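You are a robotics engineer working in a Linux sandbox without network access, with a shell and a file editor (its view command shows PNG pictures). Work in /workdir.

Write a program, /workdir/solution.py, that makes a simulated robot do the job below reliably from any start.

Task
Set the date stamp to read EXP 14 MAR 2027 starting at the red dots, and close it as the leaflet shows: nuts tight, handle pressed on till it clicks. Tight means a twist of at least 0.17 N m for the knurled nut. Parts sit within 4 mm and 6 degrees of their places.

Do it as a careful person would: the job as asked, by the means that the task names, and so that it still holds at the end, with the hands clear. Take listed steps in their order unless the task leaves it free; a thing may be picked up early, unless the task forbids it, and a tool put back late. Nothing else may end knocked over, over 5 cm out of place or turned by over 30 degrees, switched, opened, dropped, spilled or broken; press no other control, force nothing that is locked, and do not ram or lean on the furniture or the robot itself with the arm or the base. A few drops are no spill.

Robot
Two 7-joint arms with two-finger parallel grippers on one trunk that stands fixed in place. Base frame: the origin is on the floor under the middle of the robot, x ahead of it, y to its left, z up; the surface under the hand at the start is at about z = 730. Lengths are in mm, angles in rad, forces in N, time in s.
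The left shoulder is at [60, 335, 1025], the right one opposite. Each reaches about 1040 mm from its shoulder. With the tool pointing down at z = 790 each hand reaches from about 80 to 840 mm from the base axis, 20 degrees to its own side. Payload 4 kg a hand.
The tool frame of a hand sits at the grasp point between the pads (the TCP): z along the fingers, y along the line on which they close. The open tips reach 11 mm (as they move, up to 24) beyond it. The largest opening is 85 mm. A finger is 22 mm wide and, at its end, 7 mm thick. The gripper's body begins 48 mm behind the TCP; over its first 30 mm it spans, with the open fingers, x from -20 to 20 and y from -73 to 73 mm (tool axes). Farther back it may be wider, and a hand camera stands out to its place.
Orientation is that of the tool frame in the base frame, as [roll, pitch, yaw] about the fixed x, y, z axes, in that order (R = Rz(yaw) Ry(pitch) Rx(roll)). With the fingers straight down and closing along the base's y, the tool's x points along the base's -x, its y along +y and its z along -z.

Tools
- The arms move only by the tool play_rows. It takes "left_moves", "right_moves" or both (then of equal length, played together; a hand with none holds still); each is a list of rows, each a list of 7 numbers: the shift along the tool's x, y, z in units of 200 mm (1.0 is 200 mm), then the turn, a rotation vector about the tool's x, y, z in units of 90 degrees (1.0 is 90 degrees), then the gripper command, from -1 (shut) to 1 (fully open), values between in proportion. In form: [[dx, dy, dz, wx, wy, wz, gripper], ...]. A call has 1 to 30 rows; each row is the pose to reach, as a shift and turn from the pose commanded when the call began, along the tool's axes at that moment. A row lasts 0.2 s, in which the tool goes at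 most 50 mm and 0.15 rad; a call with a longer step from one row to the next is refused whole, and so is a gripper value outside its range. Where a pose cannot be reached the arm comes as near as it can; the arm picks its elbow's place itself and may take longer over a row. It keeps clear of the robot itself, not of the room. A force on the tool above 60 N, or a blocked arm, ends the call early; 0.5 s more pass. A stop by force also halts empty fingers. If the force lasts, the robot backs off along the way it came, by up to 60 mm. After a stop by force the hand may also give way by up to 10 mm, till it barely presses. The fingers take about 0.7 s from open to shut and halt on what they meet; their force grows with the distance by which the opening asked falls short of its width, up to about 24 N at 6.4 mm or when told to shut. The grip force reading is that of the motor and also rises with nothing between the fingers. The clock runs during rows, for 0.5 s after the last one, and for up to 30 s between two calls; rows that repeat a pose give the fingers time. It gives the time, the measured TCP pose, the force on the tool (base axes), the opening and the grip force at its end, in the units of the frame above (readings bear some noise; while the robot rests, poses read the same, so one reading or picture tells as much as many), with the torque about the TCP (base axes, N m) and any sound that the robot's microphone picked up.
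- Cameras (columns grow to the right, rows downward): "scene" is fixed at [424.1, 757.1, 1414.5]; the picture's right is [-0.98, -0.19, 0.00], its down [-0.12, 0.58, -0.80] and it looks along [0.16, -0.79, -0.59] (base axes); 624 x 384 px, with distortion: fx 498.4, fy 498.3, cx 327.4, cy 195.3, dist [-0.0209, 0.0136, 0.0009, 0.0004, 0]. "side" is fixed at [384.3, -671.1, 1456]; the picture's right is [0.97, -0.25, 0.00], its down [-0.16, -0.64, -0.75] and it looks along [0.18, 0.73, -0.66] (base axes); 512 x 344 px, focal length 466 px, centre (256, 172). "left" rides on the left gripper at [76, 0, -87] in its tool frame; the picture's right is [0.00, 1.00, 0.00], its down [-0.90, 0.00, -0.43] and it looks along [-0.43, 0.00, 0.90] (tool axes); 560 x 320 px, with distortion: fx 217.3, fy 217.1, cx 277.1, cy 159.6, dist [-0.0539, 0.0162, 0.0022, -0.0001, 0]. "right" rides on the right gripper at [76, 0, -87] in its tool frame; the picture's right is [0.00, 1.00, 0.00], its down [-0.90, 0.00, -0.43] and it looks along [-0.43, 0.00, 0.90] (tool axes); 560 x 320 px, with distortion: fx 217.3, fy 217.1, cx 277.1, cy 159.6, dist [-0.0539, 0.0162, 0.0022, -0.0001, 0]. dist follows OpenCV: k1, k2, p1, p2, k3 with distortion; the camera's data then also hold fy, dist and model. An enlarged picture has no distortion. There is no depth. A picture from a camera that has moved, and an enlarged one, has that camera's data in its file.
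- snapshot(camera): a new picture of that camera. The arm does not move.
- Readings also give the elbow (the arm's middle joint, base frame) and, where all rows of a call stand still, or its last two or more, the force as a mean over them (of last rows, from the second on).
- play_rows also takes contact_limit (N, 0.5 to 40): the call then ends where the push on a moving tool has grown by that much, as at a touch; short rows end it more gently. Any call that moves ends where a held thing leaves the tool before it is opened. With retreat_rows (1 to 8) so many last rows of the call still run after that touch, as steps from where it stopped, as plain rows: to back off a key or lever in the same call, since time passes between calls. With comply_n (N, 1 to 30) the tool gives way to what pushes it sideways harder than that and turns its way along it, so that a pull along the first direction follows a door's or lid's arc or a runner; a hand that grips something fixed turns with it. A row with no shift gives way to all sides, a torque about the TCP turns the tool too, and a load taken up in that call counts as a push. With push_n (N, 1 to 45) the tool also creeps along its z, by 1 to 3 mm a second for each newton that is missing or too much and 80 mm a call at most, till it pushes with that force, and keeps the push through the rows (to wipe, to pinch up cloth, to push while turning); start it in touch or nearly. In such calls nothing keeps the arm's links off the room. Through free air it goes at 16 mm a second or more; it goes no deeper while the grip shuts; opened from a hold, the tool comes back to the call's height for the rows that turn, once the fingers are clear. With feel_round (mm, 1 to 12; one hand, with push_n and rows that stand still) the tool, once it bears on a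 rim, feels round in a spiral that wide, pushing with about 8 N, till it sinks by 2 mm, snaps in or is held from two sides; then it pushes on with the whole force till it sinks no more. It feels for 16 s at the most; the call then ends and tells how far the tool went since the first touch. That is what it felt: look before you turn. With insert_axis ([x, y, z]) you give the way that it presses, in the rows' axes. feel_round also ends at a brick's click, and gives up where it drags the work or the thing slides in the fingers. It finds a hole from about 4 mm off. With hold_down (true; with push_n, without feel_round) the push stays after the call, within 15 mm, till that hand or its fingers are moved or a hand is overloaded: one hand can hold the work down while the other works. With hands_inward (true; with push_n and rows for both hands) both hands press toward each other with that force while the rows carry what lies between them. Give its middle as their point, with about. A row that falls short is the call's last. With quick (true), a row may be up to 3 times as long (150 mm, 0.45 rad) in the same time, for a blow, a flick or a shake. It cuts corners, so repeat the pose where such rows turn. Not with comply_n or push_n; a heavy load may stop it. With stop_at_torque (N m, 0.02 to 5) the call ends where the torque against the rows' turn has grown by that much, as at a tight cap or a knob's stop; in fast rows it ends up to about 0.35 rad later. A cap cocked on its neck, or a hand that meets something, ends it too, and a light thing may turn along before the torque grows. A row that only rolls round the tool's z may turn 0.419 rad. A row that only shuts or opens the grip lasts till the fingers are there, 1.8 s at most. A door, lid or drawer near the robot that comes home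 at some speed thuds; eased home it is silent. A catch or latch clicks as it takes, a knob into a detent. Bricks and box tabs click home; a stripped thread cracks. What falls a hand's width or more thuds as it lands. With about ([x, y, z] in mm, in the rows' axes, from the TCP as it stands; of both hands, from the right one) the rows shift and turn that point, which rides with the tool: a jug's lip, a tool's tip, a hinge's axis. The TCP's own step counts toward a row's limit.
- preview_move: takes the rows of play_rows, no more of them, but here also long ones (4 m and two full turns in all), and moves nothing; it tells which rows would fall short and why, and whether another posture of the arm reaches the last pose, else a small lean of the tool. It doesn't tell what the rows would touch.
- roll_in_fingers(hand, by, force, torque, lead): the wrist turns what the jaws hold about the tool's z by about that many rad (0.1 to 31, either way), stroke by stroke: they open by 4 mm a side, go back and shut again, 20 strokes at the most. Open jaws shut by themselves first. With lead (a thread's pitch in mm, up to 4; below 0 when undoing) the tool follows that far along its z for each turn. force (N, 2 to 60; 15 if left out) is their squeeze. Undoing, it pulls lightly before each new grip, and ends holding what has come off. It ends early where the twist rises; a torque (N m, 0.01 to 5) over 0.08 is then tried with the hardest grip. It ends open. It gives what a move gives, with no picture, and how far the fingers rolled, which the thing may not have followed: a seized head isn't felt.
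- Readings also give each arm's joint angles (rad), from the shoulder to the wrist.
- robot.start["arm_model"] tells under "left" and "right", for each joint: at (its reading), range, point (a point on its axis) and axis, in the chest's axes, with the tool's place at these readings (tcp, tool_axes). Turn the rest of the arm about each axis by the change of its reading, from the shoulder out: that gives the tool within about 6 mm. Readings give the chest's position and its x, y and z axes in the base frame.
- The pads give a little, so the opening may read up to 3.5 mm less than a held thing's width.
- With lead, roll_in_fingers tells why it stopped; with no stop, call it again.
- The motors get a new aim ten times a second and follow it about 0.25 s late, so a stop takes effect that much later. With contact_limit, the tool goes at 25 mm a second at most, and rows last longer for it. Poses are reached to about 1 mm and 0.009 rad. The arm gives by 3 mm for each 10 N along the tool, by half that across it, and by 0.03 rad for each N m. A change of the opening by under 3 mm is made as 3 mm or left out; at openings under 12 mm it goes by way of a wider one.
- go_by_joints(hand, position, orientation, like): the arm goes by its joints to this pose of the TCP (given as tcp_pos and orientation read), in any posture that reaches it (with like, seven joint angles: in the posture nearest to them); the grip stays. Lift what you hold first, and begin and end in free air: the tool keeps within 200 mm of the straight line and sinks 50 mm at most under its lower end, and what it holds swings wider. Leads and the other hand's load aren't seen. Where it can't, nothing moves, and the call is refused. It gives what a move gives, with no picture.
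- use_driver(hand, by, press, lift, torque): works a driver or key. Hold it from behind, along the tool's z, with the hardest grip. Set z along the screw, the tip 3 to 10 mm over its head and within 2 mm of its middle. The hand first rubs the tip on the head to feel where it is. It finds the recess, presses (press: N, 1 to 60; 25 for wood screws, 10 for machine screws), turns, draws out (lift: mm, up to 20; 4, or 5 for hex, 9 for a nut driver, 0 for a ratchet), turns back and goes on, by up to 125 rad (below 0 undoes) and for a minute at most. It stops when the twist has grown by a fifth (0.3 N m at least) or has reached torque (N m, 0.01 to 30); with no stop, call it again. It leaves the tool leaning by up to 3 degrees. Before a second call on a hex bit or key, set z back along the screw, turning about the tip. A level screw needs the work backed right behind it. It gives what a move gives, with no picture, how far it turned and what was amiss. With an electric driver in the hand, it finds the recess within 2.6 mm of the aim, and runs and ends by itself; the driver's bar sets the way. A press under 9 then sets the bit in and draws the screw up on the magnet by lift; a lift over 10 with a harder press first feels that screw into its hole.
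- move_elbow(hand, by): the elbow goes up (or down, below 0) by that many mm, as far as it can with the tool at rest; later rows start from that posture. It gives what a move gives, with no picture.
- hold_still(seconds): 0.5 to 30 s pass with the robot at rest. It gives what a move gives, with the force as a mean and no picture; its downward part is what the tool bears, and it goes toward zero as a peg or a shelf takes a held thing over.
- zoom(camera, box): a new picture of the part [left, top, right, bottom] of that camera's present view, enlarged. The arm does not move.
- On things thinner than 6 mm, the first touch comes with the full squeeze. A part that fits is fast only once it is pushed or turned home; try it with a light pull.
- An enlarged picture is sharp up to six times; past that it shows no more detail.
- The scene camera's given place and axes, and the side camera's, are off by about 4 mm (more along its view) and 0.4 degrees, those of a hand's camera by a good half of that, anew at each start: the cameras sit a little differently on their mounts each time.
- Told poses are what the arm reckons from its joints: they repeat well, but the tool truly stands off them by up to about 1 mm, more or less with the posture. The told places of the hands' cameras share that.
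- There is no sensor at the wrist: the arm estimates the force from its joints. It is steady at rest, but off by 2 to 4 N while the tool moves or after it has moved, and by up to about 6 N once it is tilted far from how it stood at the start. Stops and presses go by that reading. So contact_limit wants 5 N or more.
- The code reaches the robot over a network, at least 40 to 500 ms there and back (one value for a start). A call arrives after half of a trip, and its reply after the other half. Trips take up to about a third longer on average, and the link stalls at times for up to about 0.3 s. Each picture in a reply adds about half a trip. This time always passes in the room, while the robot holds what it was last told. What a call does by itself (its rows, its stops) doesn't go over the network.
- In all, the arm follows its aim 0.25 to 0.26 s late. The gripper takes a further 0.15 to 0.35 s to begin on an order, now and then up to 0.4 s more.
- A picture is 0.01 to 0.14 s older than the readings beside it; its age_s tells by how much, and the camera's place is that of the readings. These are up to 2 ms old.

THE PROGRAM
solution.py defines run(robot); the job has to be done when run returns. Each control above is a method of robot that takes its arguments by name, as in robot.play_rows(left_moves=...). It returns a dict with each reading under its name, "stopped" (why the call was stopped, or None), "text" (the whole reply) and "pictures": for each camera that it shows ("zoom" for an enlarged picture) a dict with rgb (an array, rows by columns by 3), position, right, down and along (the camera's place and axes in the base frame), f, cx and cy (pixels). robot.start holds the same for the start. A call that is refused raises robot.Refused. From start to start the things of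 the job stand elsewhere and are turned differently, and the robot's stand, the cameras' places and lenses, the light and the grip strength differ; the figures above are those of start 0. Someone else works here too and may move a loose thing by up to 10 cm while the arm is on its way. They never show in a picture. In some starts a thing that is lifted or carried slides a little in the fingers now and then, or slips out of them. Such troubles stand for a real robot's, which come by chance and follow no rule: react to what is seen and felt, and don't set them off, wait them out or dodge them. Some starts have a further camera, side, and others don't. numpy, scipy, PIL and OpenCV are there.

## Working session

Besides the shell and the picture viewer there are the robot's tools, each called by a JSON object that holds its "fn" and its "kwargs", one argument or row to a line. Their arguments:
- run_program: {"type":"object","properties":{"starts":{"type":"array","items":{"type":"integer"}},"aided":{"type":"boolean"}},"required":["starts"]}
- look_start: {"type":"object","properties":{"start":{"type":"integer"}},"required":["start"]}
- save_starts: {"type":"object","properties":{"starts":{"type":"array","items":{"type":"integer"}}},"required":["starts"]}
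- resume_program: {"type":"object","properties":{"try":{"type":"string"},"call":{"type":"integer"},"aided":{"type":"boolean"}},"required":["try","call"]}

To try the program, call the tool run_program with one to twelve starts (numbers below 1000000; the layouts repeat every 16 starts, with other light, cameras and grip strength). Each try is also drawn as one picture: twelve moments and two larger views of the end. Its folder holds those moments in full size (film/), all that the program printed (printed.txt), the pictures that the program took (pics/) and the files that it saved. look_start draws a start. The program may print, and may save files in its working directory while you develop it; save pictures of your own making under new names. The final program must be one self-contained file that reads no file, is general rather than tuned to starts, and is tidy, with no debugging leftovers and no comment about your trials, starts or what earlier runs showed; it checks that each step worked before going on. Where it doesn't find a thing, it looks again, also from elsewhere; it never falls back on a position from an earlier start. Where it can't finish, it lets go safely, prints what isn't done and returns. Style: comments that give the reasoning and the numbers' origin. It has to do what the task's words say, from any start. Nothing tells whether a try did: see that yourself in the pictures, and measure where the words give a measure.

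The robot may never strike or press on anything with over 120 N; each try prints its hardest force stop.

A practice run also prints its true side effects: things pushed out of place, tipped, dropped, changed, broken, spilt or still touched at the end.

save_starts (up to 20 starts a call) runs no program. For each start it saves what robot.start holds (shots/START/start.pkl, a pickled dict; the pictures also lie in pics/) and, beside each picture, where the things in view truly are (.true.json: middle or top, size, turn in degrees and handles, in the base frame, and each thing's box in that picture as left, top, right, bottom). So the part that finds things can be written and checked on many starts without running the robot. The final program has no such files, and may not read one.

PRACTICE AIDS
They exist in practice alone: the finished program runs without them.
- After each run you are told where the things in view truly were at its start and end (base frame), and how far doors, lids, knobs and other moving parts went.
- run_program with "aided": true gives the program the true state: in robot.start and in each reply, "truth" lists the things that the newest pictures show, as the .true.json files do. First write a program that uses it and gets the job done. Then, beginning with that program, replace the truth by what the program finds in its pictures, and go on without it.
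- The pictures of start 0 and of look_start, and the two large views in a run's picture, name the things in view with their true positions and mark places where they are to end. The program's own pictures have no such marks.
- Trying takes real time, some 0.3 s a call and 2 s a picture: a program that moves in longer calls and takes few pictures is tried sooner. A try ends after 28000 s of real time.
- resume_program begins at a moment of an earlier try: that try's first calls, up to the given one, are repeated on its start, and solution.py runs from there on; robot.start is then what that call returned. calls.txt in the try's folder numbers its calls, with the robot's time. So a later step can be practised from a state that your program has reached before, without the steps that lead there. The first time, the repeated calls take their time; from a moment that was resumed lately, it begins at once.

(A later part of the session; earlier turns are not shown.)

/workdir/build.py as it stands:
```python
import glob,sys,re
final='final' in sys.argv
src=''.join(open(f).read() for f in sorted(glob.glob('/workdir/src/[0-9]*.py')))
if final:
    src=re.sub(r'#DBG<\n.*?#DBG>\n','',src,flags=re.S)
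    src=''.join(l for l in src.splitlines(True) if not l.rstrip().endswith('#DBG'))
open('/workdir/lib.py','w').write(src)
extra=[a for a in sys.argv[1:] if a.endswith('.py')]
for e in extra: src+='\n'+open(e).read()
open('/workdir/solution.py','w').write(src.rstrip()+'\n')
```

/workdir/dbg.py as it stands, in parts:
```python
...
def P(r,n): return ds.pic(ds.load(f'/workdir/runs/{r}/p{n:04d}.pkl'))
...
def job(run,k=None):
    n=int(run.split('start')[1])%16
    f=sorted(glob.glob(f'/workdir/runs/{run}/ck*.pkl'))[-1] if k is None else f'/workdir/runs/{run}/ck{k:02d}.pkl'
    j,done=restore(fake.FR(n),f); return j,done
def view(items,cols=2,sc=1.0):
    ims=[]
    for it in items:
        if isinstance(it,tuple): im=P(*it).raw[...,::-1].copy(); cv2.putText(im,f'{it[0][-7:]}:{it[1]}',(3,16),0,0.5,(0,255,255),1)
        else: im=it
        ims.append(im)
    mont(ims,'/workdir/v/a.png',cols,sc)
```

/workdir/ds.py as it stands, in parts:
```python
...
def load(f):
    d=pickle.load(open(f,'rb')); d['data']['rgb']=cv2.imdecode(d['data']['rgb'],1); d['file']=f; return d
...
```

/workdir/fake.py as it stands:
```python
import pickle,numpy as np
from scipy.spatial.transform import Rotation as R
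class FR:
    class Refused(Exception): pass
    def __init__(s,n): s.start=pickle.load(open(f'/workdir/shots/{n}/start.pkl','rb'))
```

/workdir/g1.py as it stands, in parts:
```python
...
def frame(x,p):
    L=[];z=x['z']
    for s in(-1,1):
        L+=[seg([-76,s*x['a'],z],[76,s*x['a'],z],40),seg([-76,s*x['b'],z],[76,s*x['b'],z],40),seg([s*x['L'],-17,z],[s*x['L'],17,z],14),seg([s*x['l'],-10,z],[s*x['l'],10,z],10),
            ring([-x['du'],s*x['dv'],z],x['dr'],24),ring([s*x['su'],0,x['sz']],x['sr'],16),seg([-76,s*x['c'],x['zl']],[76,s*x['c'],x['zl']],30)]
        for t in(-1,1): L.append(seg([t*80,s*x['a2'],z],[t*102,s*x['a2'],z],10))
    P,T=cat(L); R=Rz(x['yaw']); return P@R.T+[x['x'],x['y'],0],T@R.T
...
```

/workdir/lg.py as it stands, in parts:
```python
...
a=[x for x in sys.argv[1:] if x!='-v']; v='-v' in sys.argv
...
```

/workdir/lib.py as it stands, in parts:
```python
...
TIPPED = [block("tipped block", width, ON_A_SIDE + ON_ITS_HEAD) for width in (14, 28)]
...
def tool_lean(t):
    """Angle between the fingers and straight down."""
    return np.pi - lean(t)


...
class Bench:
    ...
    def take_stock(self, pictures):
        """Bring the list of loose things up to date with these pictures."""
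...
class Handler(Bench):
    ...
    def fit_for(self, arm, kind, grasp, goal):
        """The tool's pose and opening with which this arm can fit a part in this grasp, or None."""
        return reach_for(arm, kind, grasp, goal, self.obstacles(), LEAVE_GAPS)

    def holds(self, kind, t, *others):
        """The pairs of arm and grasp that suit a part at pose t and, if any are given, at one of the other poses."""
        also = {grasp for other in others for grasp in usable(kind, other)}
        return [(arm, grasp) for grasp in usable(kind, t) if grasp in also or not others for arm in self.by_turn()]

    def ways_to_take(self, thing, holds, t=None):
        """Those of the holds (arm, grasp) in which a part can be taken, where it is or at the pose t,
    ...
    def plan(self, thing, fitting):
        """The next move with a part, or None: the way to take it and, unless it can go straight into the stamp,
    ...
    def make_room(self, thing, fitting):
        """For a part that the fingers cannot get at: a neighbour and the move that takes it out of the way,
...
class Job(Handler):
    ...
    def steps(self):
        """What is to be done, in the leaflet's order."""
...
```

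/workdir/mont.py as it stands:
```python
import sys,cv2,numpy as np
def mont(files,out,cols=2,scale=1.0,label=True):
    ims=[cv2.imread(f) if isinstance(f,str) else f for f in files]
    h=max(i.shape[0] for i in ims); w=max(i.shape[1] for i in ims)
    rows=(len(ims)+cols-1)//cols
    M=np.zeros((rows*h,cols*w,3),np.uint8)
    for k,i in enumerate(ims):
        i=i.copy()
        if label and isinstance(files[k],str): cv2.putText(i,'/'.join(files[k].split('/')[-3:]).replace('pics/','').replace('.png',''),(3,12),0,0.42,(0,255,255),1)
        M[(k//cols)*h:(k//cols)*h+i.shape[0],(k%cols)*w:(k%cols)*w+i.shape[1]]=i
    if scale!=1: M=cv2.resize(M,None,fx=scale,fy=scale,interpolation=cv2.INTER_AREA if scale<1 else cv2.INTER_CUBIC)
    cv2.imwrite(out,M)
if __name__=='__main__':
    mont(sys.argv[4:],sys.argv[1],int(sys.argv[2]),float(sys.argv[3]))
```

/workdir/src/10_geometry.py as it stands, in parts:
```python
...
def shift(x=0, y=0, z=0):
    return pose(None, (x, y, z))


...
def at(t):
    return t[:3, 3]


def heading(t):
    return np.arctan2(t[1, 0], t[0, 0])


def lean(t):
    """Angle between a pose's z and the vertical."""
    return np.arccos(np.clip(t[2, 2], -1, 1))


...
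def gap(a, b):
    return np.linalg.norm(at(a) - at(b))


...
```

```bash
cd /workdir && cat src/90_job.py; cat resume.txt; cat dbg.py t9.py t13.py lg.py
```

```text
# ---------------------------------------------------------------- the job

TEXT = ["EXP", "1", "4", "MAR", "2", "0", "2", "7"]
PLATE_TOP = TYPE_TOP + 10
PITCH = 1.0                      # of the studs' thread; a nut takes about 6.5 turns from its start to the plate
TIGHT = 0.3                      # N m; well over the 0.17 asked for, since the wrist's reading is noisy
TURN = 2 * np.pi


def ring(radius):
    """Sideways offsets to try at a hole: none, then round it, then twice as far round it."""
    return [np.zeros(3)] + [point for size in (radius, 2 * radius) for point in circle(0, size, 6)[[0, 3, 1, 4, 2, 5], :3]]


class Job(Handler):
    """The leaflet's steps."""

    def __init__(self, robot):
        super().__init__(robot)
        self.turned = dict.fromkeys(STUDS, 0.0)       # how far the nut on each stud has been turned

    def see_frame(self, arm, point):
        """How far the frame is off its reckoned pose round a point, to this camera in this posture.
        That takes in the frame's play in its cradle and the errors of arm and camera, about 1 mm each."""
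        things = [thing for thing in self.fitted if thing.kind is not PLATE]
        things += [Thing(arm.held.kind, arm.now @ arm.held.pose)] if arm.held else []
        frame, share = fit_edges([arm.picture(point, 130)], FRAME_EDGES, self.frame, (1, 1, 0, 0, 0, 0.003),
                                 (2.5, 1.5, 1, 0.8), hiders=[box for thing in things for box in thing.boxes()])
        self.link.log("local", (carry(frame @ inv(self.frame), point) - point).round(2), round(share, 2))  #DBG
        return frame @ inv(self.frame) if share > 0.42 else np.eye(4)

    def line_up(self, kind, place):
        """Fetch a part and bring it over its place (in the frame's axes). Part and frame are measured from
        the same pose, so that the camera's errors cancel. Returns the arm, the tool's pose that puts the
        part there, and the opening to leave it."""
        goal = self.frame @ shift(*place)
        arm = self.fetch(kind, goal)
        reach = self.fit_for(arm, kind, arm.grasp, goal)
        if reach is None:
            raise Missed(f"something is now in the way of fitting the {kind.name}")
        tool, opening = reach
        self.travel(arm, raised(tool, LIFT))
        if not self.see_held(arm):
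            raise Missed(f"the {kind.name} has slid in the fingers")
        return arm, self.see_frame(arm, at(goal)) @ tool @ inv(arm.grasp.pose) @ inv(arm.held.pose), opening

    def lower(self, arm, tool, heights, good, offsets):
        """Lower the held part towards the tool pose till it touches, taking aim anew at each of the heights.
        Where it sticks higher than good, lift it a little and try the next of the offsets (frame's axes)."""
        for offset in offsets:
            aim = shift(*self.frame[:3, :3] @ offset) @ tool
            for height in heights:
                if arm.steer(raised(aim, height), 6, contact_limit=TOUCH)["stopped"]:
                    break
            else:
                arm.steer(raised(aim, -1.5), 3, contact_limit=TOUCH)
            proud = arm.now[2, 3] - tool[2, 3]
            self.link.log("seat", (inv(self.frame)[:3, :3] @ (at(arm.now) - at(aim))).round(2), np.round(offset, 1))  #DBG
            if proud < good:
                return
            arm.slide(6 * Z)
            heights = [proud + 2.5] + [height for height in heights if height < proud]
        raise Missed(f"the {arm.held.kind.name} does not go into its place")

    def leave(self, arm, tool, opening, spread):
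        """Let go of a part and see that it sits where the tool pose was to put it."""
        kind, goal = arm.held.kind, tool @ arm.held.pose
        self.let_go(arm, opening)
        seen = refit([self.close_up(arm, kind, goal)], kind, goal, spread, self.frame[:3, :3])
        self.link.log("check", seen and ((inv(self.frame)[:3, :3] @ (at(seen.pose) - at(goal))).round(2), round(seen.match, 2)))  #DBG
        if seen is None or gap(seen.pose, goal) > 3.5 or seen.pose[2, 3] > goal[2, 3] + 2.8:
            if seen:
                self.things.append(seen)
            self.lost_at = at(goal)
            raise Missed(f"the {kind.name} does not sit in its place")
        self.fitted.append(Thing(kind, goal))

    def set_block(self, kind, x):
        """Lower a block into the slot 3.5 mm short of its place, then slide it up to its neighbour.
        Its foot has only 0.5 mm to spare between the ledges, and stops 4.5 mm too high on them."""
        arm, tool, opening = self.line_up(kind, (x, 0, TYPE_TOP - 16.5))
        offsets = [(3.5, 0, 0), (3.5, 0.5, 0), (3.5, -0.5, 0), (6, 0, 0), (6, 1, 0), (6, -1, 0), (6, 1.6, 0), (6, -1.6, 0)]
        self.lower(arm, tool, (34, 22, 14.5, 7.5), 3, offsets)
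        along = self.frame[:3, 0]
        arm.slide(0.8 * Z + ((at(tool) - at(arm.now)) @ along - 0.8) * along, 2, contact_limit=TOUCH)
        self.link.log("slid", (inv(self.frame)[:3, :3] @ (at(arm.now) - at(tool))).round(2))  #DBG
        self.leave(arm, tool, opening, (2, 0.5, 2, 0, 0, 0))

    def set_wedge(self, x):
        arm, tool, opening = self.line_up(WEDGE, (x, 0, TYPE_TOP - 14))
        offsets = [(0, 0, 0), (0, 0.5, 0), (0, -0.5, 0), (1.5, 0, 0), (-1.5, 0, 0), (0, 1.2, 0), (0, -1.2, 0)]
        self.lower(arm, tool, (38, 30, 20, 14), 2.5, offsets)
        arm.slide(0.3 * Z)
        self.leave(arm, tool, opening, (2, 0.5, 1, 0, 0, 0))

    def set_plate(self):
        arm, tool, opening = self.line_up(PLATE, (0, 0, TYPE_TOP + 5))
        self.lower(arm, tool, (36, 26, 19), 2.5, ring(1.2))
        self.leave(arm, tool, opening, (1, 1, 0, 0, 0, 0.005))

    def set_nut(self, x):
        """Lower a nut over the stud's plain tip (15 mm above its place) to the thread's start (6.5 mm)."""
        arm, tool, opening = self.line_up(NUT, (x, 0, PLATE_TOP + 6.5))
        self.lower(arm, tool, (30, 23, 18), 11, ring(1.2))
        self.fitted.append(Thing(NUT, arm.now @ arm.held.pose))
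        self.let_go(arm, opening)

    def go_over(self, place, opening):
        """Bring a hand over a place (frame's axes), as upright as its reach allows.
        Returns the arm and the tool's pose with the fingertips at that place."""
        point = carry(self.frame, place)
        for tilt, arm in product((0, 2, 3, 4, 8, 12), self.by_turn()):
            away = np.degrees(np.arctan2(*(point - arm.shoulder)[1::-1]))
            tool = backed(shift(*point) @ aimed(away + 180, tilt), fingertip(opening))
            if arm.posture(tool) is not None and arm.posture(raised(tool, 25)) is not None:
                arm.set_fingers(opening)
                self.travel(arm, raised(tool, 25))
                self.link.log("over", arm.name, place, tilt)  #DBG
                return arm, self.see_frame(arm, point) @ tool
        raise Trouble("the stamp is out of reach")

    def screw(self, x, most):
        """Turn the nut on a stud till it has made most turns in all or is tight; returns whether it is tight.
        With their tips 4 mm over the plate the pads cover the nut all its way down."""
        arm, tool = self.go_over((x, 0, PLATE_TOP + 4), 34)
        tips, stops = carry(tool, fingertip(34) * Z), 0
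        # noise can look like a twist, so tight means that it stopped the fingers again at once
        while stops < 2 and self.turned[x] < most * TURN - 0.2:
            aim = shift(*tips - carry(arm.now, fingertip(34) * Z)) @ arm.now
            if gap(aim, arm.now) > 1 and arm.steer(aim, 5, contact_limit=TOUCH)["stopped"]:
                raise Missed("the fingers do not get round the nut")
            rolled, why = arm.roll(min(2 * TURN, most * TURN - self.turned[x]), TIGHT, PITCH)
            self.turned[x] += rolled
            self.link.log("rolled", x, rolled, round(self.turned[x] / TURN, 2), why)  #DBG
            if why and "twist" not in why:
                raise Missed(f"turning a nut was stopped: {why}")
            stops = 0 if not why else stops + 1 if rolled < 1.5 else 1
        if stops == 2 and PROBE and most > 12:  #DBG
            self.probe(arm)  #DBG
        arm.slide(25 * Z, 10)
        if stops == 2 and self.turned[x] < 4 * TURN:
            raise Trouble("a nut has jammed before it reached the plate")
        return stops == 2

    def tighten(self):
        """Tighten the nuts by turns. One nut drawn down alone would lever the plate up at the other."""
        for k, x in enumerate(2 * STUDS[::-1]):
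            if not self.screw(x, 11 + k):
                raise Trouble("a nut does not come tight")

    def set_handle(self):
        """Set the handle on the pin, where it rests 1.4 mm above its place."""
        arm, tool, opening = self.line_up(HANDLE, (0, 0, PLATE_TOP + 34.5))
        self.lower(arm, tool, (30, 24, 19), 8, ring(1.2))
        self.fitted.append(Thing(HANDLE, tool @ arm.held.pose))
        self.let_go(arm, opening)

    def press_handle(self):
        """Press on its top with the shut fingers, ever harder till it clicks; push fits take up to 45 N."""
        arm, tool = self.go_over((0, 0, PLATE_TOP + 69), 0)
        arm.steer(raised(tool, 7))
        if not arm.steer(raised(tool, -6), 2, contact_limit=TOUCH)["stopped"]:
            raise Trouble("the handle does not stand on the pin")
        for force in (15, 25, 35, 45):
            if not self.clicked():
                arm.play([arm.order] * 8, push_n=force)
                self.link.log("pressed", force, round(arm.now[2, 3] - tool[2, 3], 1))  #DBG
        arm.slide(30 * Z, 10)
        if not self.clicked():
            raise Missed("the handle did not click")

    def clicked(self):
        return any("snap" in sound or "click" in sound for sound in self.link.sounds)

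    def look_round(self):
        self.find_frame()
        self.survey_board()

    def steps(self):
        """What is to be done, in the leaflet's order."""
        steps, end = [("finding the parts", self.look_round)], -SLOT_END + 0.3
        for name in TEXT:
            half = BLOCKS[name].half[0]
            steps.append((f"the block {name}", partial(self.set_block, BLOCKS[name], end + half)))
            end += 2 * half
        steps += [("the wedge", partial(self.set_wedge, (end + SLOT_END) / 2)), ("the plate", self.set_plate)]
        for which, x in zip(("first", "second"), STUDS):
            steps += [(f"the {which} nut", partial(self.set_nut, x)), ("running it down", partial(self.screw, x, 5))]
        return steps + [("tightening the nuts", self.tighten), ("the handle", self.set_handle),
                        ("pressing it home", self.press_handle)]

    def attempt(self, step):
        """Do a step, backing off and starting it afresh after each miss."""
        self.misses = []
        for arm in self.arms:
            arm.barred = []
        for tries in range(10):
            try:
                if tries:
                    self.back_off()
                return step()
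            except (Missed, self.link.robot.Refused) as miss:
                print(f"Setback: {miss}.")
                self.link.log("MISSED", miss)  #DBG
        raise Trouble("ten tries did not do it")

    def stand_clear(self):
        """Put down what is held and take the hand at work away."""
        with suppress(Trouble, self.link.robot.Refused):
            self.back_off()
        with suppress(Trouble, self.link.robot.Refused):
            if self.active:
                self.park(self.active)
#DBG<

    def probe(self, arm):
        def mean():
            return float(self.link.call("hold_still", seconds=2)[arm.name + "_torque"][2])
        row = [mean(), mean()]
        arm.set_fingers(0)
        row += [mean()]
        for _ in range(5):
            arm.play([arm.order @ turn(Z, 0.06)])
            row.append(mean())
        arm.set_fingers(36)
        row.append(mean())
        self.link.log("probe", *row)
#DBG>
#DBG<

    def checkpoint(self, done):
        import pickle
        robot, logf = self.link.robot, self.link.logf
        self.link.robot = self.link.logf = None
        names = {id(k): n for n, k in KINDS.items()}
        state = dict(done=done, turned=self.turned, calls=self.link.calls, frame=self.frame, active=self.active and self.active.name,
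                     arms=[{k: v for k, v in vars(a).items() if k not in ("link", "held", "grasp")} for a in self.arms],
                     things=[(names[id(t.kind)], t.pose) for t in self.things], fitted=[(names[id(t.kind)], t.pose) for t in self.fitted])
        pickle.dump(state, open(f"ck{done:02d}.pkl", "wb"))
        self.link.robot, self.link.logf = robot, logf
        self.link.log(f"== done {done} at call {self.link.calls}")


PROBE = True
KINDS = {**BLOCKS, "t14": TIPPED[0], "t28": TIPPED[1], "wedge": WEDGE, "nut": NUT, "handle": HANDLE, "plate": PLATE}


def restore(robot, file=None):
    import pickle, glob
    if file is None:      # the checkpoint whose hands stand where the robot's do
        def far(f):
            s = pickle.load(open(f, "rb"))
            return sum(np.linalg.norm(at(a["order"]) - robot.start[a["name"] + "_tcp_pos"]) for a in s["arms"])
        file = min([f for r in open("/workdir/resume.txt").read().split() for f in glob.glob(f"/workdir/runs/{r}/ck*.pkl")], key=far)
    s = pickle.load(open(file, "rb"))
    job = Job.__new__(Job)
    job.link = Link(robot)
    job.link.calls = s["calls"]
    job.arms = []
    for a in s["arms"]:
        arm = Arm.__new__(Arm)
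        vars(arm).update(dict(aloft=0), **a)
        vars(arm).update(barred=[], link=job.link, held=None, grasp=None)
        job.arms.append(arm)
    job.frame, job.lost_at, job.misses, job.margin, job.lay = s["frame"], None, [], MARGIN, None
    job.turned = s.get("turned", dict.fromkeys(STUDS, 0.0))
    job.active = next((a for a in job.arms if a.name == s["active"]), None)
    job.things, job.fitted = ([Thing(KINDS[n], t) for n, t in s[k]] for k in ("things", "fitted"))
    job.link.log("restored", file)
    return job, s["done"]
#DBG>


def run(robot):
    job = Job(robot)
    steps = job.steps()
#DBG<
    total = len(steps)
    if robot.start["clock"] > 0:
        job, done = restore(robot)
        steps = job.steps()[done + 1:]
#DBG>
    try:
        while steps:
            job.attempt(steps[0][1])
            steps.pop(0)
            job.checkpoint(total - len(steps) - 1)  #DBG
        print("The stamp is set to EXP 14 MAR 2027 and closed.")
    except Trouble as trouble:
        print(f"Stopped: {trouble}. Not done: {', '.join(name for name, _ in steps)}.")
    job.stand_clear()
015_start3 016_start3
import ds,lib,cv2,numpy as np
from lib import *
from mont import mont
np.set_printoptions(suppress=True,precision=2,linewidth=170)
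def P(r,n): return ds.pic(ds.load(f'/workdir/runs/{r}/p{n:04d}.pkl'))
def show(p,edges,t,reach=1.5,hiders=(),crop=None,up=3):
    pts,found,across=p.match(edges,t,reach,hiders); im=cv2.resize(p.raw[...,::-1],None,fx=up,fy=up,interpolation=cv2.INTER_CUBIC)
    px=p.pixels(carry(t,pts))
    for a,b in zip(px,found):
        cv2.circle(im,tuple(np.rint((a+.5)*up-.5).astype(int).tolist()),1,(255,255,0),-1); cv2.circle(im,tuple(np.rint((b+.5)*up-.5).astype(int).tolist()),1,(0,0,255),-1)
    if crop:
        c=(p.pixels(at(t))*up).astype(int); h=int(crop*p.scale(at(t))*up); im=cv2.copyMakeBorder(im,h,h,h,h,0)[c[1]:c[1]+2*h,c[0]:c[0]+2*h]; im=cv2.resize(im,(400,400),interpolation=cv2.INTER_AREA)
    return im
def resid(p,edges,t,reach=1.5,hiders=()):
    """mean offset, in mm in the part's own axes, of found edge per straight edge"""
    pts,found,across=p.match(edges,t,reach,hiders); m=((p.pixels(carry(t,pts))-found)*across).sum(1)
    return pts,m
import fake,glob
def job(run,k=None):
    n=int(run.split('start')[1])%16
    f=sorted(glob.glob(f'/workdir/runs/{run}/ck*.pkl'))[-1] if k is None else f'/workdir/runs/{run}/ck{k:02d}.pkl'
    j,done=restore(fake.FR(n),f); return j,done
def view(items,cols=2,sc=1.0):
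    ims=[]
    for it in items:
        if isinstance(it,tuple): im=P(*it).raw[...,::-1].copy(); cv2.putText(im,f'{it[0][-7:]}:{it[1]}',(3,16),0,0.5,(0,255,255),1)
        else: im=it
        ims.append(im)
    mont(ims,'/workdir/v/a.png',cols,sc)
from ds import *; from lib import *
import time,sys
NM={'expiry':'EXP','march':'MAR','may':'MAY','zero':'0','one':'1','two':'2','three':'3','four':'4','five':'5','seven':'7','wedge':'wedge','nut':'nut','handle':'handle','plate':'plate'}
def name(t): return ([NM[n] for n in NM if n in t['name'].split()]+[None])[0]
def setup(r):
    arms={h:FA(h) for h in('left','right')}; P=[pic(d,arms[d['hand']]) for d in __import__("ds").run(r)]
    F=find_frame(P[1],760); F0=F
    for h in ('right','left'):
        Q=[p for p in P if p.arm.name==h and p.shows(at(F),10) and p.scale(at(F))>1.2]
        if Q: F,q=fit_edges(Q,FRAME_EDGES,F,(3,3,0,0,0,.03),(5,3,2,1,1,.7),calibrate=arms[h])
    return P,F,F0
if __name__=='__main__':
  for r in (sys.argv[1:] or RUNS):
    P,F,F0=setup(r); t0=time.time()
    S=[p for p in P[4:16] if p.scale(at(F)*0+p.point(p.size/2,760))<2]
    TH=find_things(S,F,[])
    print(r,at(F0).round(),at(F).round(1),len(S),round(time.time()-t0,1),'s')
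    T=[t for t in truth(r) if name(t)]; ok=[]
    TH=[th for th in TH if th.kind.name not in ("3","5","MAY")]; T=[t for t in T if name(t) not in ("3","5","MAY")]
    for th in TH:
        t=min(T,key=lambda t:np.linalg.norm(at(th.pose)[:2]-t['centre'][:2])); d=at(th.pose)-t['centre']
        if th.kind is PLATE: d[2]+=10
        dy=np.degrees(wrap(heading(th.pose)-rad(t['yaw']))); 
        if th.kind in(PLATE,WEDGE): dy=(dy+90)%180-90
        if th.kind in(NUT,HANDLE): dy=0
        good=name(t)==th.kind.name and np.linalg.norm(d)<8 and abs(dy)<4 and abs(np.degrees(lean(th.pose))-t['tilt'])<3
        t['seen']=1
        if good: ok.append(f'{th.kind.name}:{th.match:.2f}')
        else: print('    ?',th.kind.name,at(th.pose).round(),round(float(np.degrees(lean(th.pose)))),round(float(th.match),2),'nearest',name(t),d.round(),round(dy),t['tilt'])
    print('   ',*ok,'MISSED',[name(t) for t in T if 'seen' not in t])
from dbg import *
import time
j,done=job('018_start8')
for t in j.things: print(t.kind.name,at(t.pose).round().astype(int).tolist(),end='; ')
p=P('018_start8',124); j.take_stock([p])
th=[t for t in j.things if t.kind in TIPPED]; print(); print([(t.pose.round(2)) for t in th]); th=th[0]
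kind=th.kind; rest=kind.resting(np.eye(4))
h=j.holds(kind,th.pose,rest); print('holds',len(h))
floor_=[Box(j.frame,(-700,-500,-200),(700,600,TABLE+1.5))]
for a,g in h[::2]:
    tool=th.pose@g.pose
    c=clearance(moved(tool,hand_balls(g.width)),floor_); c2=clearance(moved(rest@g.pose,hand_balls(g.width)),[Box(np.eye(4),(-500,-500,-100),(500,500,1.5))])
    if c>-3: print(g.width,round(np.degrees(tool_lean(tool))),round(np.degrees(heading(tool))),round(g.cover,2),round(c,1),round(c2,1),[round(a.stretch(raised(tool,50))) for a in j.arms])
print('any',len(list(j.ways_to_take(th,j.holds(kind,th.pose)))),'both',len(list(j.ways_to_take(th,h))))
import sys,re
# lg.py RUN [from [to]] [-v]: the log, without call lines unless -v
a=[x for x in sys.argv[1:] if x!='-v']; v='-v' in sys.argv
lo=int(a[1]) if len(a)>1 else 0; hi=int(a[2]) if len(a)>2 else 10**9; n=0
for l in open(f'/workdir/runs/{a[0]}/log.txt'):
    m=re.match(r'  \[(\d+)\]',l)
    if m: n=int(m[1])
    if lo<=n<=hi and (v or not m) and not l.startswith('cal '):
        l=re.sub(r'np\.float\d+\(([^)]*)\)|array\((\[[^]]*\])\)',lambda k:k[1] or k[2],l.strip()); l=re.sub(r' +',' ',l).replace(', ',',').replace('[ ','[').replace(' ]',']').replace(' ,',',')
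        print((l if m else f'{n}: {l}')[:420])
```

```bash
cd /workdir && python3 build.py && time python3 t9.py 2>&1 | tail -40
```

```text
010_start2 [694.  27. 760.] [692.7  24.3 760. ] 12 5.0 s
    ? wedge [ 493. -223.  744.] 0 0.25 nearest wedge [ -3.  -4. -12.] -11 0
    ? tipped block [720. 340. 741.] 90 0.41 nearest 2 [-0.  3. -4.] 7 51
    7:0.98 1:0.97 2:0.98 MAR:0.98 0:0.99 4:0.99 EXP:0.98 handle:0.68 nut:0.78 nut:0.77 plate:0.88 MISSED []
010_start3 [574.  45. 760.] [573.8  43.7 760. ] 12 5.4 s
    ? nut [266. -68. 742.] 90 0.33 nearest 1 [-16.  -9. -16.] 0 0
    1:0.99 MAR:0.99 2:0.99 4:0.99 0:1.00 2:0.99 7:0.99 EXP:0.99 wedge:0.51 nut:0.39 nut:0.77 MISSED ['plate', 'handle']
011_start4 [577.  42. 760.] [574.9  43.8 760. ] 12 10.4 s
    1:0.98 7:0.99 4:0.99 MAR:0.98 2:0.99 0:1.00 EXP:0.99 wedge:0.49 nut:0.44 nut:0.71 MISSED ['2', 'plate', 'handle']
011_start5 [697. -25. 760.] [696.4 -24.  760. ] 12 4.2 s
    MAR:0.97 2:0.95 1:0.95 EXP:0.95 4:0.96 7:0.95 0:0.99 2:0.99 handle:0.66 wedge:0.52 nut:0.93 nut:0.76 plate:0.86 MISSED []
011_start6 [697.  72. 760.] [695.   73.3 760. ] 12 3.9 s
    7:0.99 2:0.98 0:1.00 1:0.98 4:0.98 MAR:0.99 EXP:0.98 2:0.98 handle:0.76 wedge:0.77 nut:0.79 nut:0.79 plate:0.87 MISSED []
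011_start7 [694. -27. 760.] [695.  -26.5 760. ] 12 4.4 s
    MAR:0.99 7:0.99 4:0.99 1:0.99 2:0.99 EXP:0.99 0:1.00 2:0.99 handle:0.86 wedge:0.51 nut:0.72 nut:0.64 plate:0.84 MISSED []
011_start8 [696. -24. 760.] [696.3 -25.  760. ] 12 5.7 s
    ? tipped block [ 702. -367.  737.] 90 0.54 nearest 4 [-0.  1.  0.] 35 90
    1:0.99 2:0.99 7:0.99 MAR:0.99 0:1.00 EXP:0.99 2:0.99 handle:0.81 wedge:0.39 nut:0.77 nut:0.67 plate:0.84 MISSED []
011_start10 [695.  30. 760.] [695.8  28.  760. ] 12 4.0 s
    ? wedge [565. -83. 756.] 0 0.61 nearest wedge [-0.  4.  0.] -6 0
    MAR:0.99 1:0.99 7:0.99 2:0.99 2:0.99 4:0.99 0:0.99 EXP:0.97 handle:0.83 nut:0.74 nut:0.73 plate:0.91 MISSED []
011_start12 [626.  -4. 760.] [626.1  -5.5 760. ] 12 15.8 s
    7:0.99 1:0.99 0:1.00 EXP:0.99 2:0.99 handle:0.76 nut:0.87 nut:0.72 MISSED ['4', 'MAR', '2', 'wedge', 'plate']
011_start13 [ 697. -125.  760.] [ 695.6 -125.2  760. ] 12 4.6 s
    EXP:0.99 1:0.99 MAR:0.99 7:0.99 2:0.99 4:0.99 0:0.99 2:0.99 handle:0.82 wedge:0.38 nut:0.90 nut:0.84 plate:0.92 MISSED []
real	1m9.356s
user	1m19.392s
sys	0m1.289s
```

```bash
cd /workdir && cat > t19.py <<'E'
from dbg import *
import time
def desc(move):
    if move is None: return None
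    (arm,g,tool,op),places=move
    return arm.name,g.width,np.degrees([heading(tool),tool_lean(tool)]).round(),op,places and at(next(places)).round()
j,done=job('018_start8'); print(done)
p=P('018_start8',124); j.take_stock([p])
th=[t for t in j.things if t.kind in TIPPED][0]
t0=time.time(); print(desc(j.plan(th,None)),time.time()-t0)
for r in ('018_start12','018_start0','018_start2'):
    j,done=job(r); print(r,done)
    name,step=j.steps()[done+1]; print(name,step.args[1:])
    kind=step.args[0]; goal=j.frame@shift(step.args[1],0,0)
    fitting=[(arm, grasp) for arm, grasp in j.holds(kind, goal) if grasp.fits and j.fit_for(arm, kind, grasp, goal)]
    for th in j.things:
        if th.kind is kind or th.kind in TIPPED:
            t0=time.time(); m=j.plan(th,fitting if th.kind is kind else None); print(th.kind.name,at(th.pose).round(),round(np.degrees(lean(th.pose))),desc(m),round(time.time()-t0,1))
            if m is None:
                j.inspect=lambda t:t
                o,m=j.make_room(th,fitting if th.kind is kind else None); print('  room',o.kind.name,desc(m),round(time.time()-t0,1))
E
python3 t19.py
```

```text
2
('right', 22, array([89., 45.]), np.float64(38.0), array([535., -65., 760.])) 0.3747529983520508
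018_start12 6
the block 2 (np.float64(41.5),)
2 [884.  68. 759.] 0 None 0.6
  room 2 None 1.6
018_start0 5
the block 0 (np.float64(27.5),)
0 [495. 251. 747.] 0 None 0.7
  room 0 None 2.3
0 [498. 249. 759.] 0 None 0.8
  room 0 ('left', 14, array([-54.,   0.]), np.float64(30.0), array([556., -14., 759.])) 1.8
018_start2 6
the block 2 (np.float64(41.5),)
2 [724. 313. 760.] 0 ('left', 22, array([91.,  0.]), np.float64(38.0), array([555., -15., 760.])) 0.1
tipped block [719. 339. 742.] 90 None 0.3
  room 2 ('left', 22, array([91.,  0.]), np.float64(38.0), array([555., -15., 760.])) 0.8
2 [724. 313. 760.] 0 ('left', 22, array([91.,  0.]), np.float64(38.0), array([555., -15., 760.])) 0.1
```

```bash
cd /workdir && cat > t20.py <<'E'
from dbg import *
import time
j,done=job('018_start12')
for t in j.things: print(t.kind.name,at(t.pose).round().astype(int).tolist(),round(np.degrees(heading(t.pose))),round(np.degrees(lean(t.pose))),end='; ')
th=[t for t in j.things if t.kind.name=='2'][0]; kind=th.kind
print('\nways',len(list(j.ways_to_take(th,j.holds(kind,th.pose)))))
for o in list(j.things):
    if o is not th and gap(o.pose,th.pose)<150:
        j.things.remove(o); w=list(j.ways_to_take(th,j.holds(kind,th.pose))); j.things.append(o)
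        wo=list(j.ways_to_take(o,j.holds(o.kind,o.pose)))
        print(o.kind.name,round(gap(o.pose,th.pose)),'without:',len(w),[(a.name,g.width,round(np.degrees(tool_lean(t)))) for a,g,t,_ in w[:4]],'own ways',len(wo),[(a.name,g.width,round(np.degrees(tool_lean(t)))) for a,g,t,_ in wo[:4]])
print(at(j.frame),np.degrees(heading(j.frame)))
import json
for t in json.load(open(glob.glob('shots/12/pics/*scene.true.json')[0])): print(t['name'],t.get('centre'),t.get('yaw'),end='; ')
E
python3 t20.py; ls runs/018_start12 | tail -5; python3 lg.py 018_start12 | tail -8
```

```text
7 [374, -119, 759] 35 0; 2 [884, 68, 759] -46 0; handle [854, 26, 758] 97 84; nut [288, 10, 737] 27 0; nut [395, 47, 749] -60 0; nut [262, -3, 737] 164 0; MAY [790, -145, 759] -5 0; 5 [590, -134, 759] 2 0; 3 [865, -55, 759] 0 0; wedge [837, -102, 756] 142 0; plate [626, 91, 747] 180 0; nut [262, 43, 737] -148 0; nut [367, 121, 749] 63 0; 
ways 0
handle 52 without: 59 [('left', 22, 30), ('left', 22, 30), ('left', 22, 30), ('left', 22, 30)] own ways 0 []
3 124 without: 0 [] own ways 72 [('right', 22, 30), ('right', 22, 30), ('right', 22, 30), ('right', 22, 30)]
[625.36  -4.96 760.01] 0.14397778383450904
p0229.pkl
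p0232.pkl
pics
printed.txt
solution.py
214: seen ([-0.01,0.19,0.],-0.76,0.95)
219: held ([0.13,0.18,-0.],[0.,0.,0.],0.82)
220: local [0.02 -0.07 0.] -0.0 0.71
225: seat [0.61 -0.18 0.2]
226: slid [0.41 -0.17 0.]
229: check ([0.48,-0.46,-0.15],0.99)
229: == done 6 at call 229
232: stock 2[885,68,759]/0:0.99Traceback (most recent call last):
  File "/workdir/t20.py", line 14, in <module>
    for t in json.load(open(glob.glob('shots/12/pics/*scene.true.json')[0])): print(t['name'],t.get('centre'),t.get('yaw'),end='; ')
                                                                                    ~^^^^^^^^
TypeError: string indices must be integers, not 'str'
```

```bash
cd /workdir && cat > t20.py <<'E'
from dbg import *
import json
d=json.load(open(glob.glob('shots/12/pics/*scene.true.json')[0])); print(type(d), list(d)[:5])
k=[v for v in d.values() if isinstance(v,list)][0]
for t in k: print(t['name'],t.get('centre'),t.get('yaw'),t.get('size'))
view([('018_start12',232)],1,1.6)
E
python3 t20.py; ls shots/12/pics
```

```text
<class 'dict'> ['time_s', 'things']
expiry type block [669.0, -75.0, 758.0] -38.0 [28.0, 22.0, 33.0]
figure one type block [347.0, -9.0, 758.0] 160.0 [14.0, 22.0, 33.0]
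figure four type block [465.0, 12.0, 758.0] -79.0 [14.0, 22.0, 33.0]
march type block [651.0, -124.0, 758.0] -137.0 [28.0, 22.0, 33.0]
figure two type block [884.0, 68.0, 758.0] -46.0 [14.0, 22.0, 33.0]
figure zero type block [512.0, -175.0, 758.0] -35.0 [14.0, 22.0, 33.0]
figure two type block [445.0, 88.0, 758.0] -31.0 [14.0, 22.0, 33.0]
figure seven type block [373.0, -118.0, 758.0] 34.0 [14.0, 22.0, 33.0]
brass wedge [834.0, -100.0, 756.0] 155.0 [14.0, 22.0, 28.0]
clear back plate [625.0, 90.0, 755.0] 0.0 [214.0, 28.0, 26.0]
knurled nut [367.0, 120.0, 748.0] -59.0 [25.0, 24.0, 13.0]
knurled nut [394.0, 47.0, 748.0] -175.0 [25.0, 24.0, 13.0]
stamp handle [853.0, 24.0, 757.0] 159.0 [36.0, 36.0, 69.0]
leaflet [625.0, 234.0, 875.0] 0.0 [420.0, 193.0, 265.0]
figure five type block [590.0, -135.0, 758.0] 3.0 [14.0, 22.0, 33.0]
stamp frame [625.0, -5.0, 772.0] 0.0 [214.0, 39.0, 61.0]
000_left.json
000_left.png
000_left.true.json
000_right.json
000_right.png
000_right.true.json
000_scene.json
000_scene.png
000_scene.true.json
000_side.json
000_side.png
000_side.true.json
```

View /workdir/v/a.png

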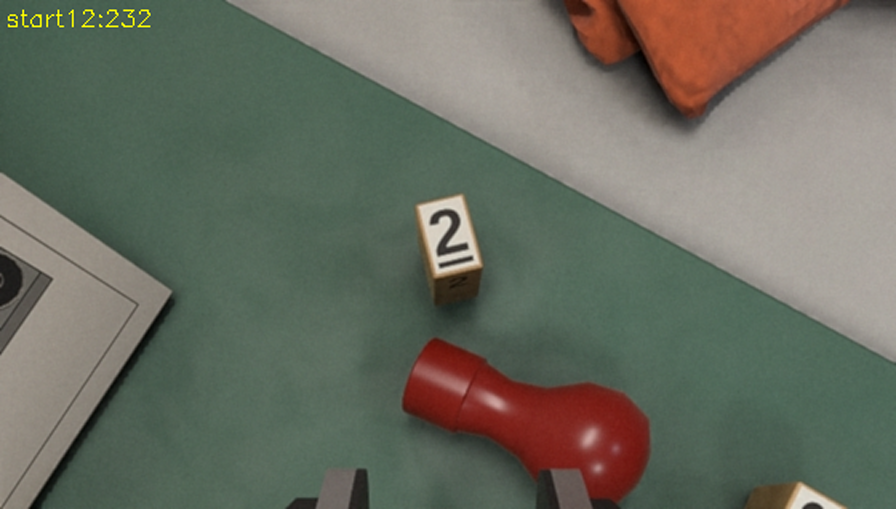

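```bash
cd /workdir && cat t11.py fake.py; cat ds.py | head -40
```

```text
# offline planning test on truth
import lib,fake,json,sys,time,numpy as np
from lib import *
NAMES={'expiry':'EXP','figure one':'1','figure four':'4','march':'MAR','figure two':'2','figure zero':'0','figure seven':'7','figure five':'5','figure three':'3','may':'MAY'}
FR={n:v for ns,v in (((0,2,10,15),(695,25,-90)),((1,6,9,14),(695,75,-90)),((3,4,11),(575,45,0)),((5,7,8),(695,-25,-90)),((12,),(625,-5,0)),((13,),(695,-125,-90))) for n in ns}
def setup(n):
    j=Job(fake.FR(n)); T={}
    for cam in ('scene','side','left','right'):
        for t in json.load(open(f'shots/{n}/pics/000_{cam}.true.json'))['things']: T[(t['name'],tuple(t['centre']))]=t
    for t in T.values():
        P=shift(*t['centre'])@turn(Z,rad(t.get('yaw',0))); nm=t['name']
        if nm=='stamp frame': j.frame=level(P,760)
        elif 'type block' in nm:
            k=[v for k,v in NAMES.items() if nm.startswith(k)][0]
            if t['tilt']<5: j.things.append(Thing(BLOCKS[k],raised(P,0.5)))
            else: j.things.append(Thing(TIPPED[0],P@turn(X,rad(t['tilt']))))
        elif 'wedge' in nm: j.things.append(Thing(WEDGE,P))
        elif 'nut' in nm: j.things.append(Thing(NUT,raised(P,0.5)))
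        elif 'plate' in nm: j.things.append(Thing(PLATE,level(P,747)))
        elif 'handle' in nm: j.things.append(Thing(HANDLE,shift(*t['centre'][:2],742)@turn(Z,rad(t['yaw']))@HANDLE.rests[1]))
    j.frame=shift(*FR[n%16][:2],760)@turn(Z,rad(FR[n%16][2]))
    return j
if __name__=='__main__':
  for n in map(int,sys.argv[1:]):
    j=setup(n); out=[]; t0=time.time()
    steps=list(j.steps())
    if len(steps)<10: steps+=[(PLATE,(0,0,19.5),None),(NUT,(-94,0,29),None),(NUT,(94,0,29),None),(HANDLE,(0,0,57),None)]
    for kind,place,_ in steps:
        goal=j.frame@shift(*place); j.survey_board=lambda *a:None
        try:
            th=j.choose(kind)
            fitting=[(a,g) for a,g in j.holds(kind,goal) if g.fits and j.fit_for(a,kind,g,goal)]
            s=''
            for it in range(4):
                way,leave=j.plan(th,fitting if th.kind is kind else None)
                s+=f"{way[0].name[0]}{np.degrees(tool_lean(way[2])):.0f}"+(f"/{(way[3]-way[1].width)/2:g}" if way[3]-way[1].width<16 else '')
                if not leave: break
                leave=next(j.ways_to_take(th,[way[:2]],next(leave)))[2:]
                s+=f'>{np.degrees(tool_lean(leave[0])):.0f},'; th.pose=leave[0]@inv(way[1].pose); j.active=way[0]
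                if lean(th.pose)<0.2: th.kind=kind
            j.active=way[0]
            out.append(f"{kind.name[:3]}:{s}"+('' if fitting else '!NOFIT'))
            j.things.remove(th)
        except Trouble as e: out.append(f'{kind.name}:[{e}]')
        j.fitted.append(Thing(kind,goal))
    print(n,*out,f'{time.time()-t0:.0f}s',flush=True)
import pickle,numpy as np
from scipy.spatial.transform import Rotation as R
class FR:
    class Refused(Exception): pass
    def __init__(s,n): s.start=pickle.load(open(f'/workdir/shots/{n}/start.pkl','rb'))
import pickle,glob,cv2,numpy as np
def load(f):
    d=pickle.load(open(f,'rb')); d['data']['rgb']=cv2.imdecode(d['data']['rgb'],1); d['file']=f; return d
def run(r): return [load(f) for f in sorted(glob.glob(f'/workdir/runs/{r}/p0*.pkl'))]
if __name__=='__main__':
    import sys; from mont import mont
    r,a,b,cols,sc=sys.argv[1],int(sys.argv[2]),int(sys.argv[3]),int(sys.argv[4]),float(sys.argv[5])
    ims=[]
    for f in sorted(glob.glob(f'/workdir/runs/{r}/p0*.pkl')):
        n=int(f[-8:-4])
        if a<=n<=b:
            im=load(f)['data']['rgb'][...,::-1].copy(); cv2.putText(im,str(n),(3,20),0,0.7,(0,255,255),2); ims.append(im)
    mont(ims,'v/a.png',cols,sc); print(len(ims))
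RUNS=['010_start2','010_start3']+[f'011_start{k}' for k in (4,5,6,7,8,10,12,13)]
class FA:
    def __init__(s,name,mount=None): s.name=name; s.mount=np.eye(4) if mount is None else mount
def pic(d,arm=None):
    import lib
    a=arm or FA(d['hand'],d['mount']); a.now=d["tool"]; a.width=d["opening"]; p=lib.Picture(d['data'],a); p.raw=d['data']['rgb']; p.file=d['file']; p.n=int(d['file'][-8:-4]); p.truth=d['truth']; p.opening=d['opening']; return p
def truth(r): return pickle.load(open(f'/workdir/runs/{r}/truth.pkl','rb'))
def vote_im(p):
    C=np.array([(0,110,0),(60,140,220),(0,255,255),(0,0,255),(40,40,40),(220,220,220)]); V=p.votes[:6].copy(); V[4]+=0.01; V[5]=np.minimum(V[5],-V[4])
    im=C[V.argmax(0)].astype(np.uint8); im[V.max(0)<0]=(255,0,255); im[(p.votes[6]>0)&(V[0]>0)]=(255,180,0); return im
def draw(p,things,im=None):
    import lib
    im=p.raw[...,::-1].copy() if im is None else im
    for th in things:
        for b in (th.boxes() if hasattr(th,'boxes') else [th]):
            c=lib.shell(-b.half,b.half,1e4); u=p.pixels(lib.carry(b.pose,c))
            if abs(u).max()>3000: continue
            for i in range(8):
                for j in range(i):
                    if (c[i]!=c[j]).sum()==1: cv2.line(im,tuple((u[i]*8).astype(int).tolist()),tuple((u[j]*8).astype(int).tolist()),(255,255,0),1,cv2.LINE_AA,3)
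    return im
```

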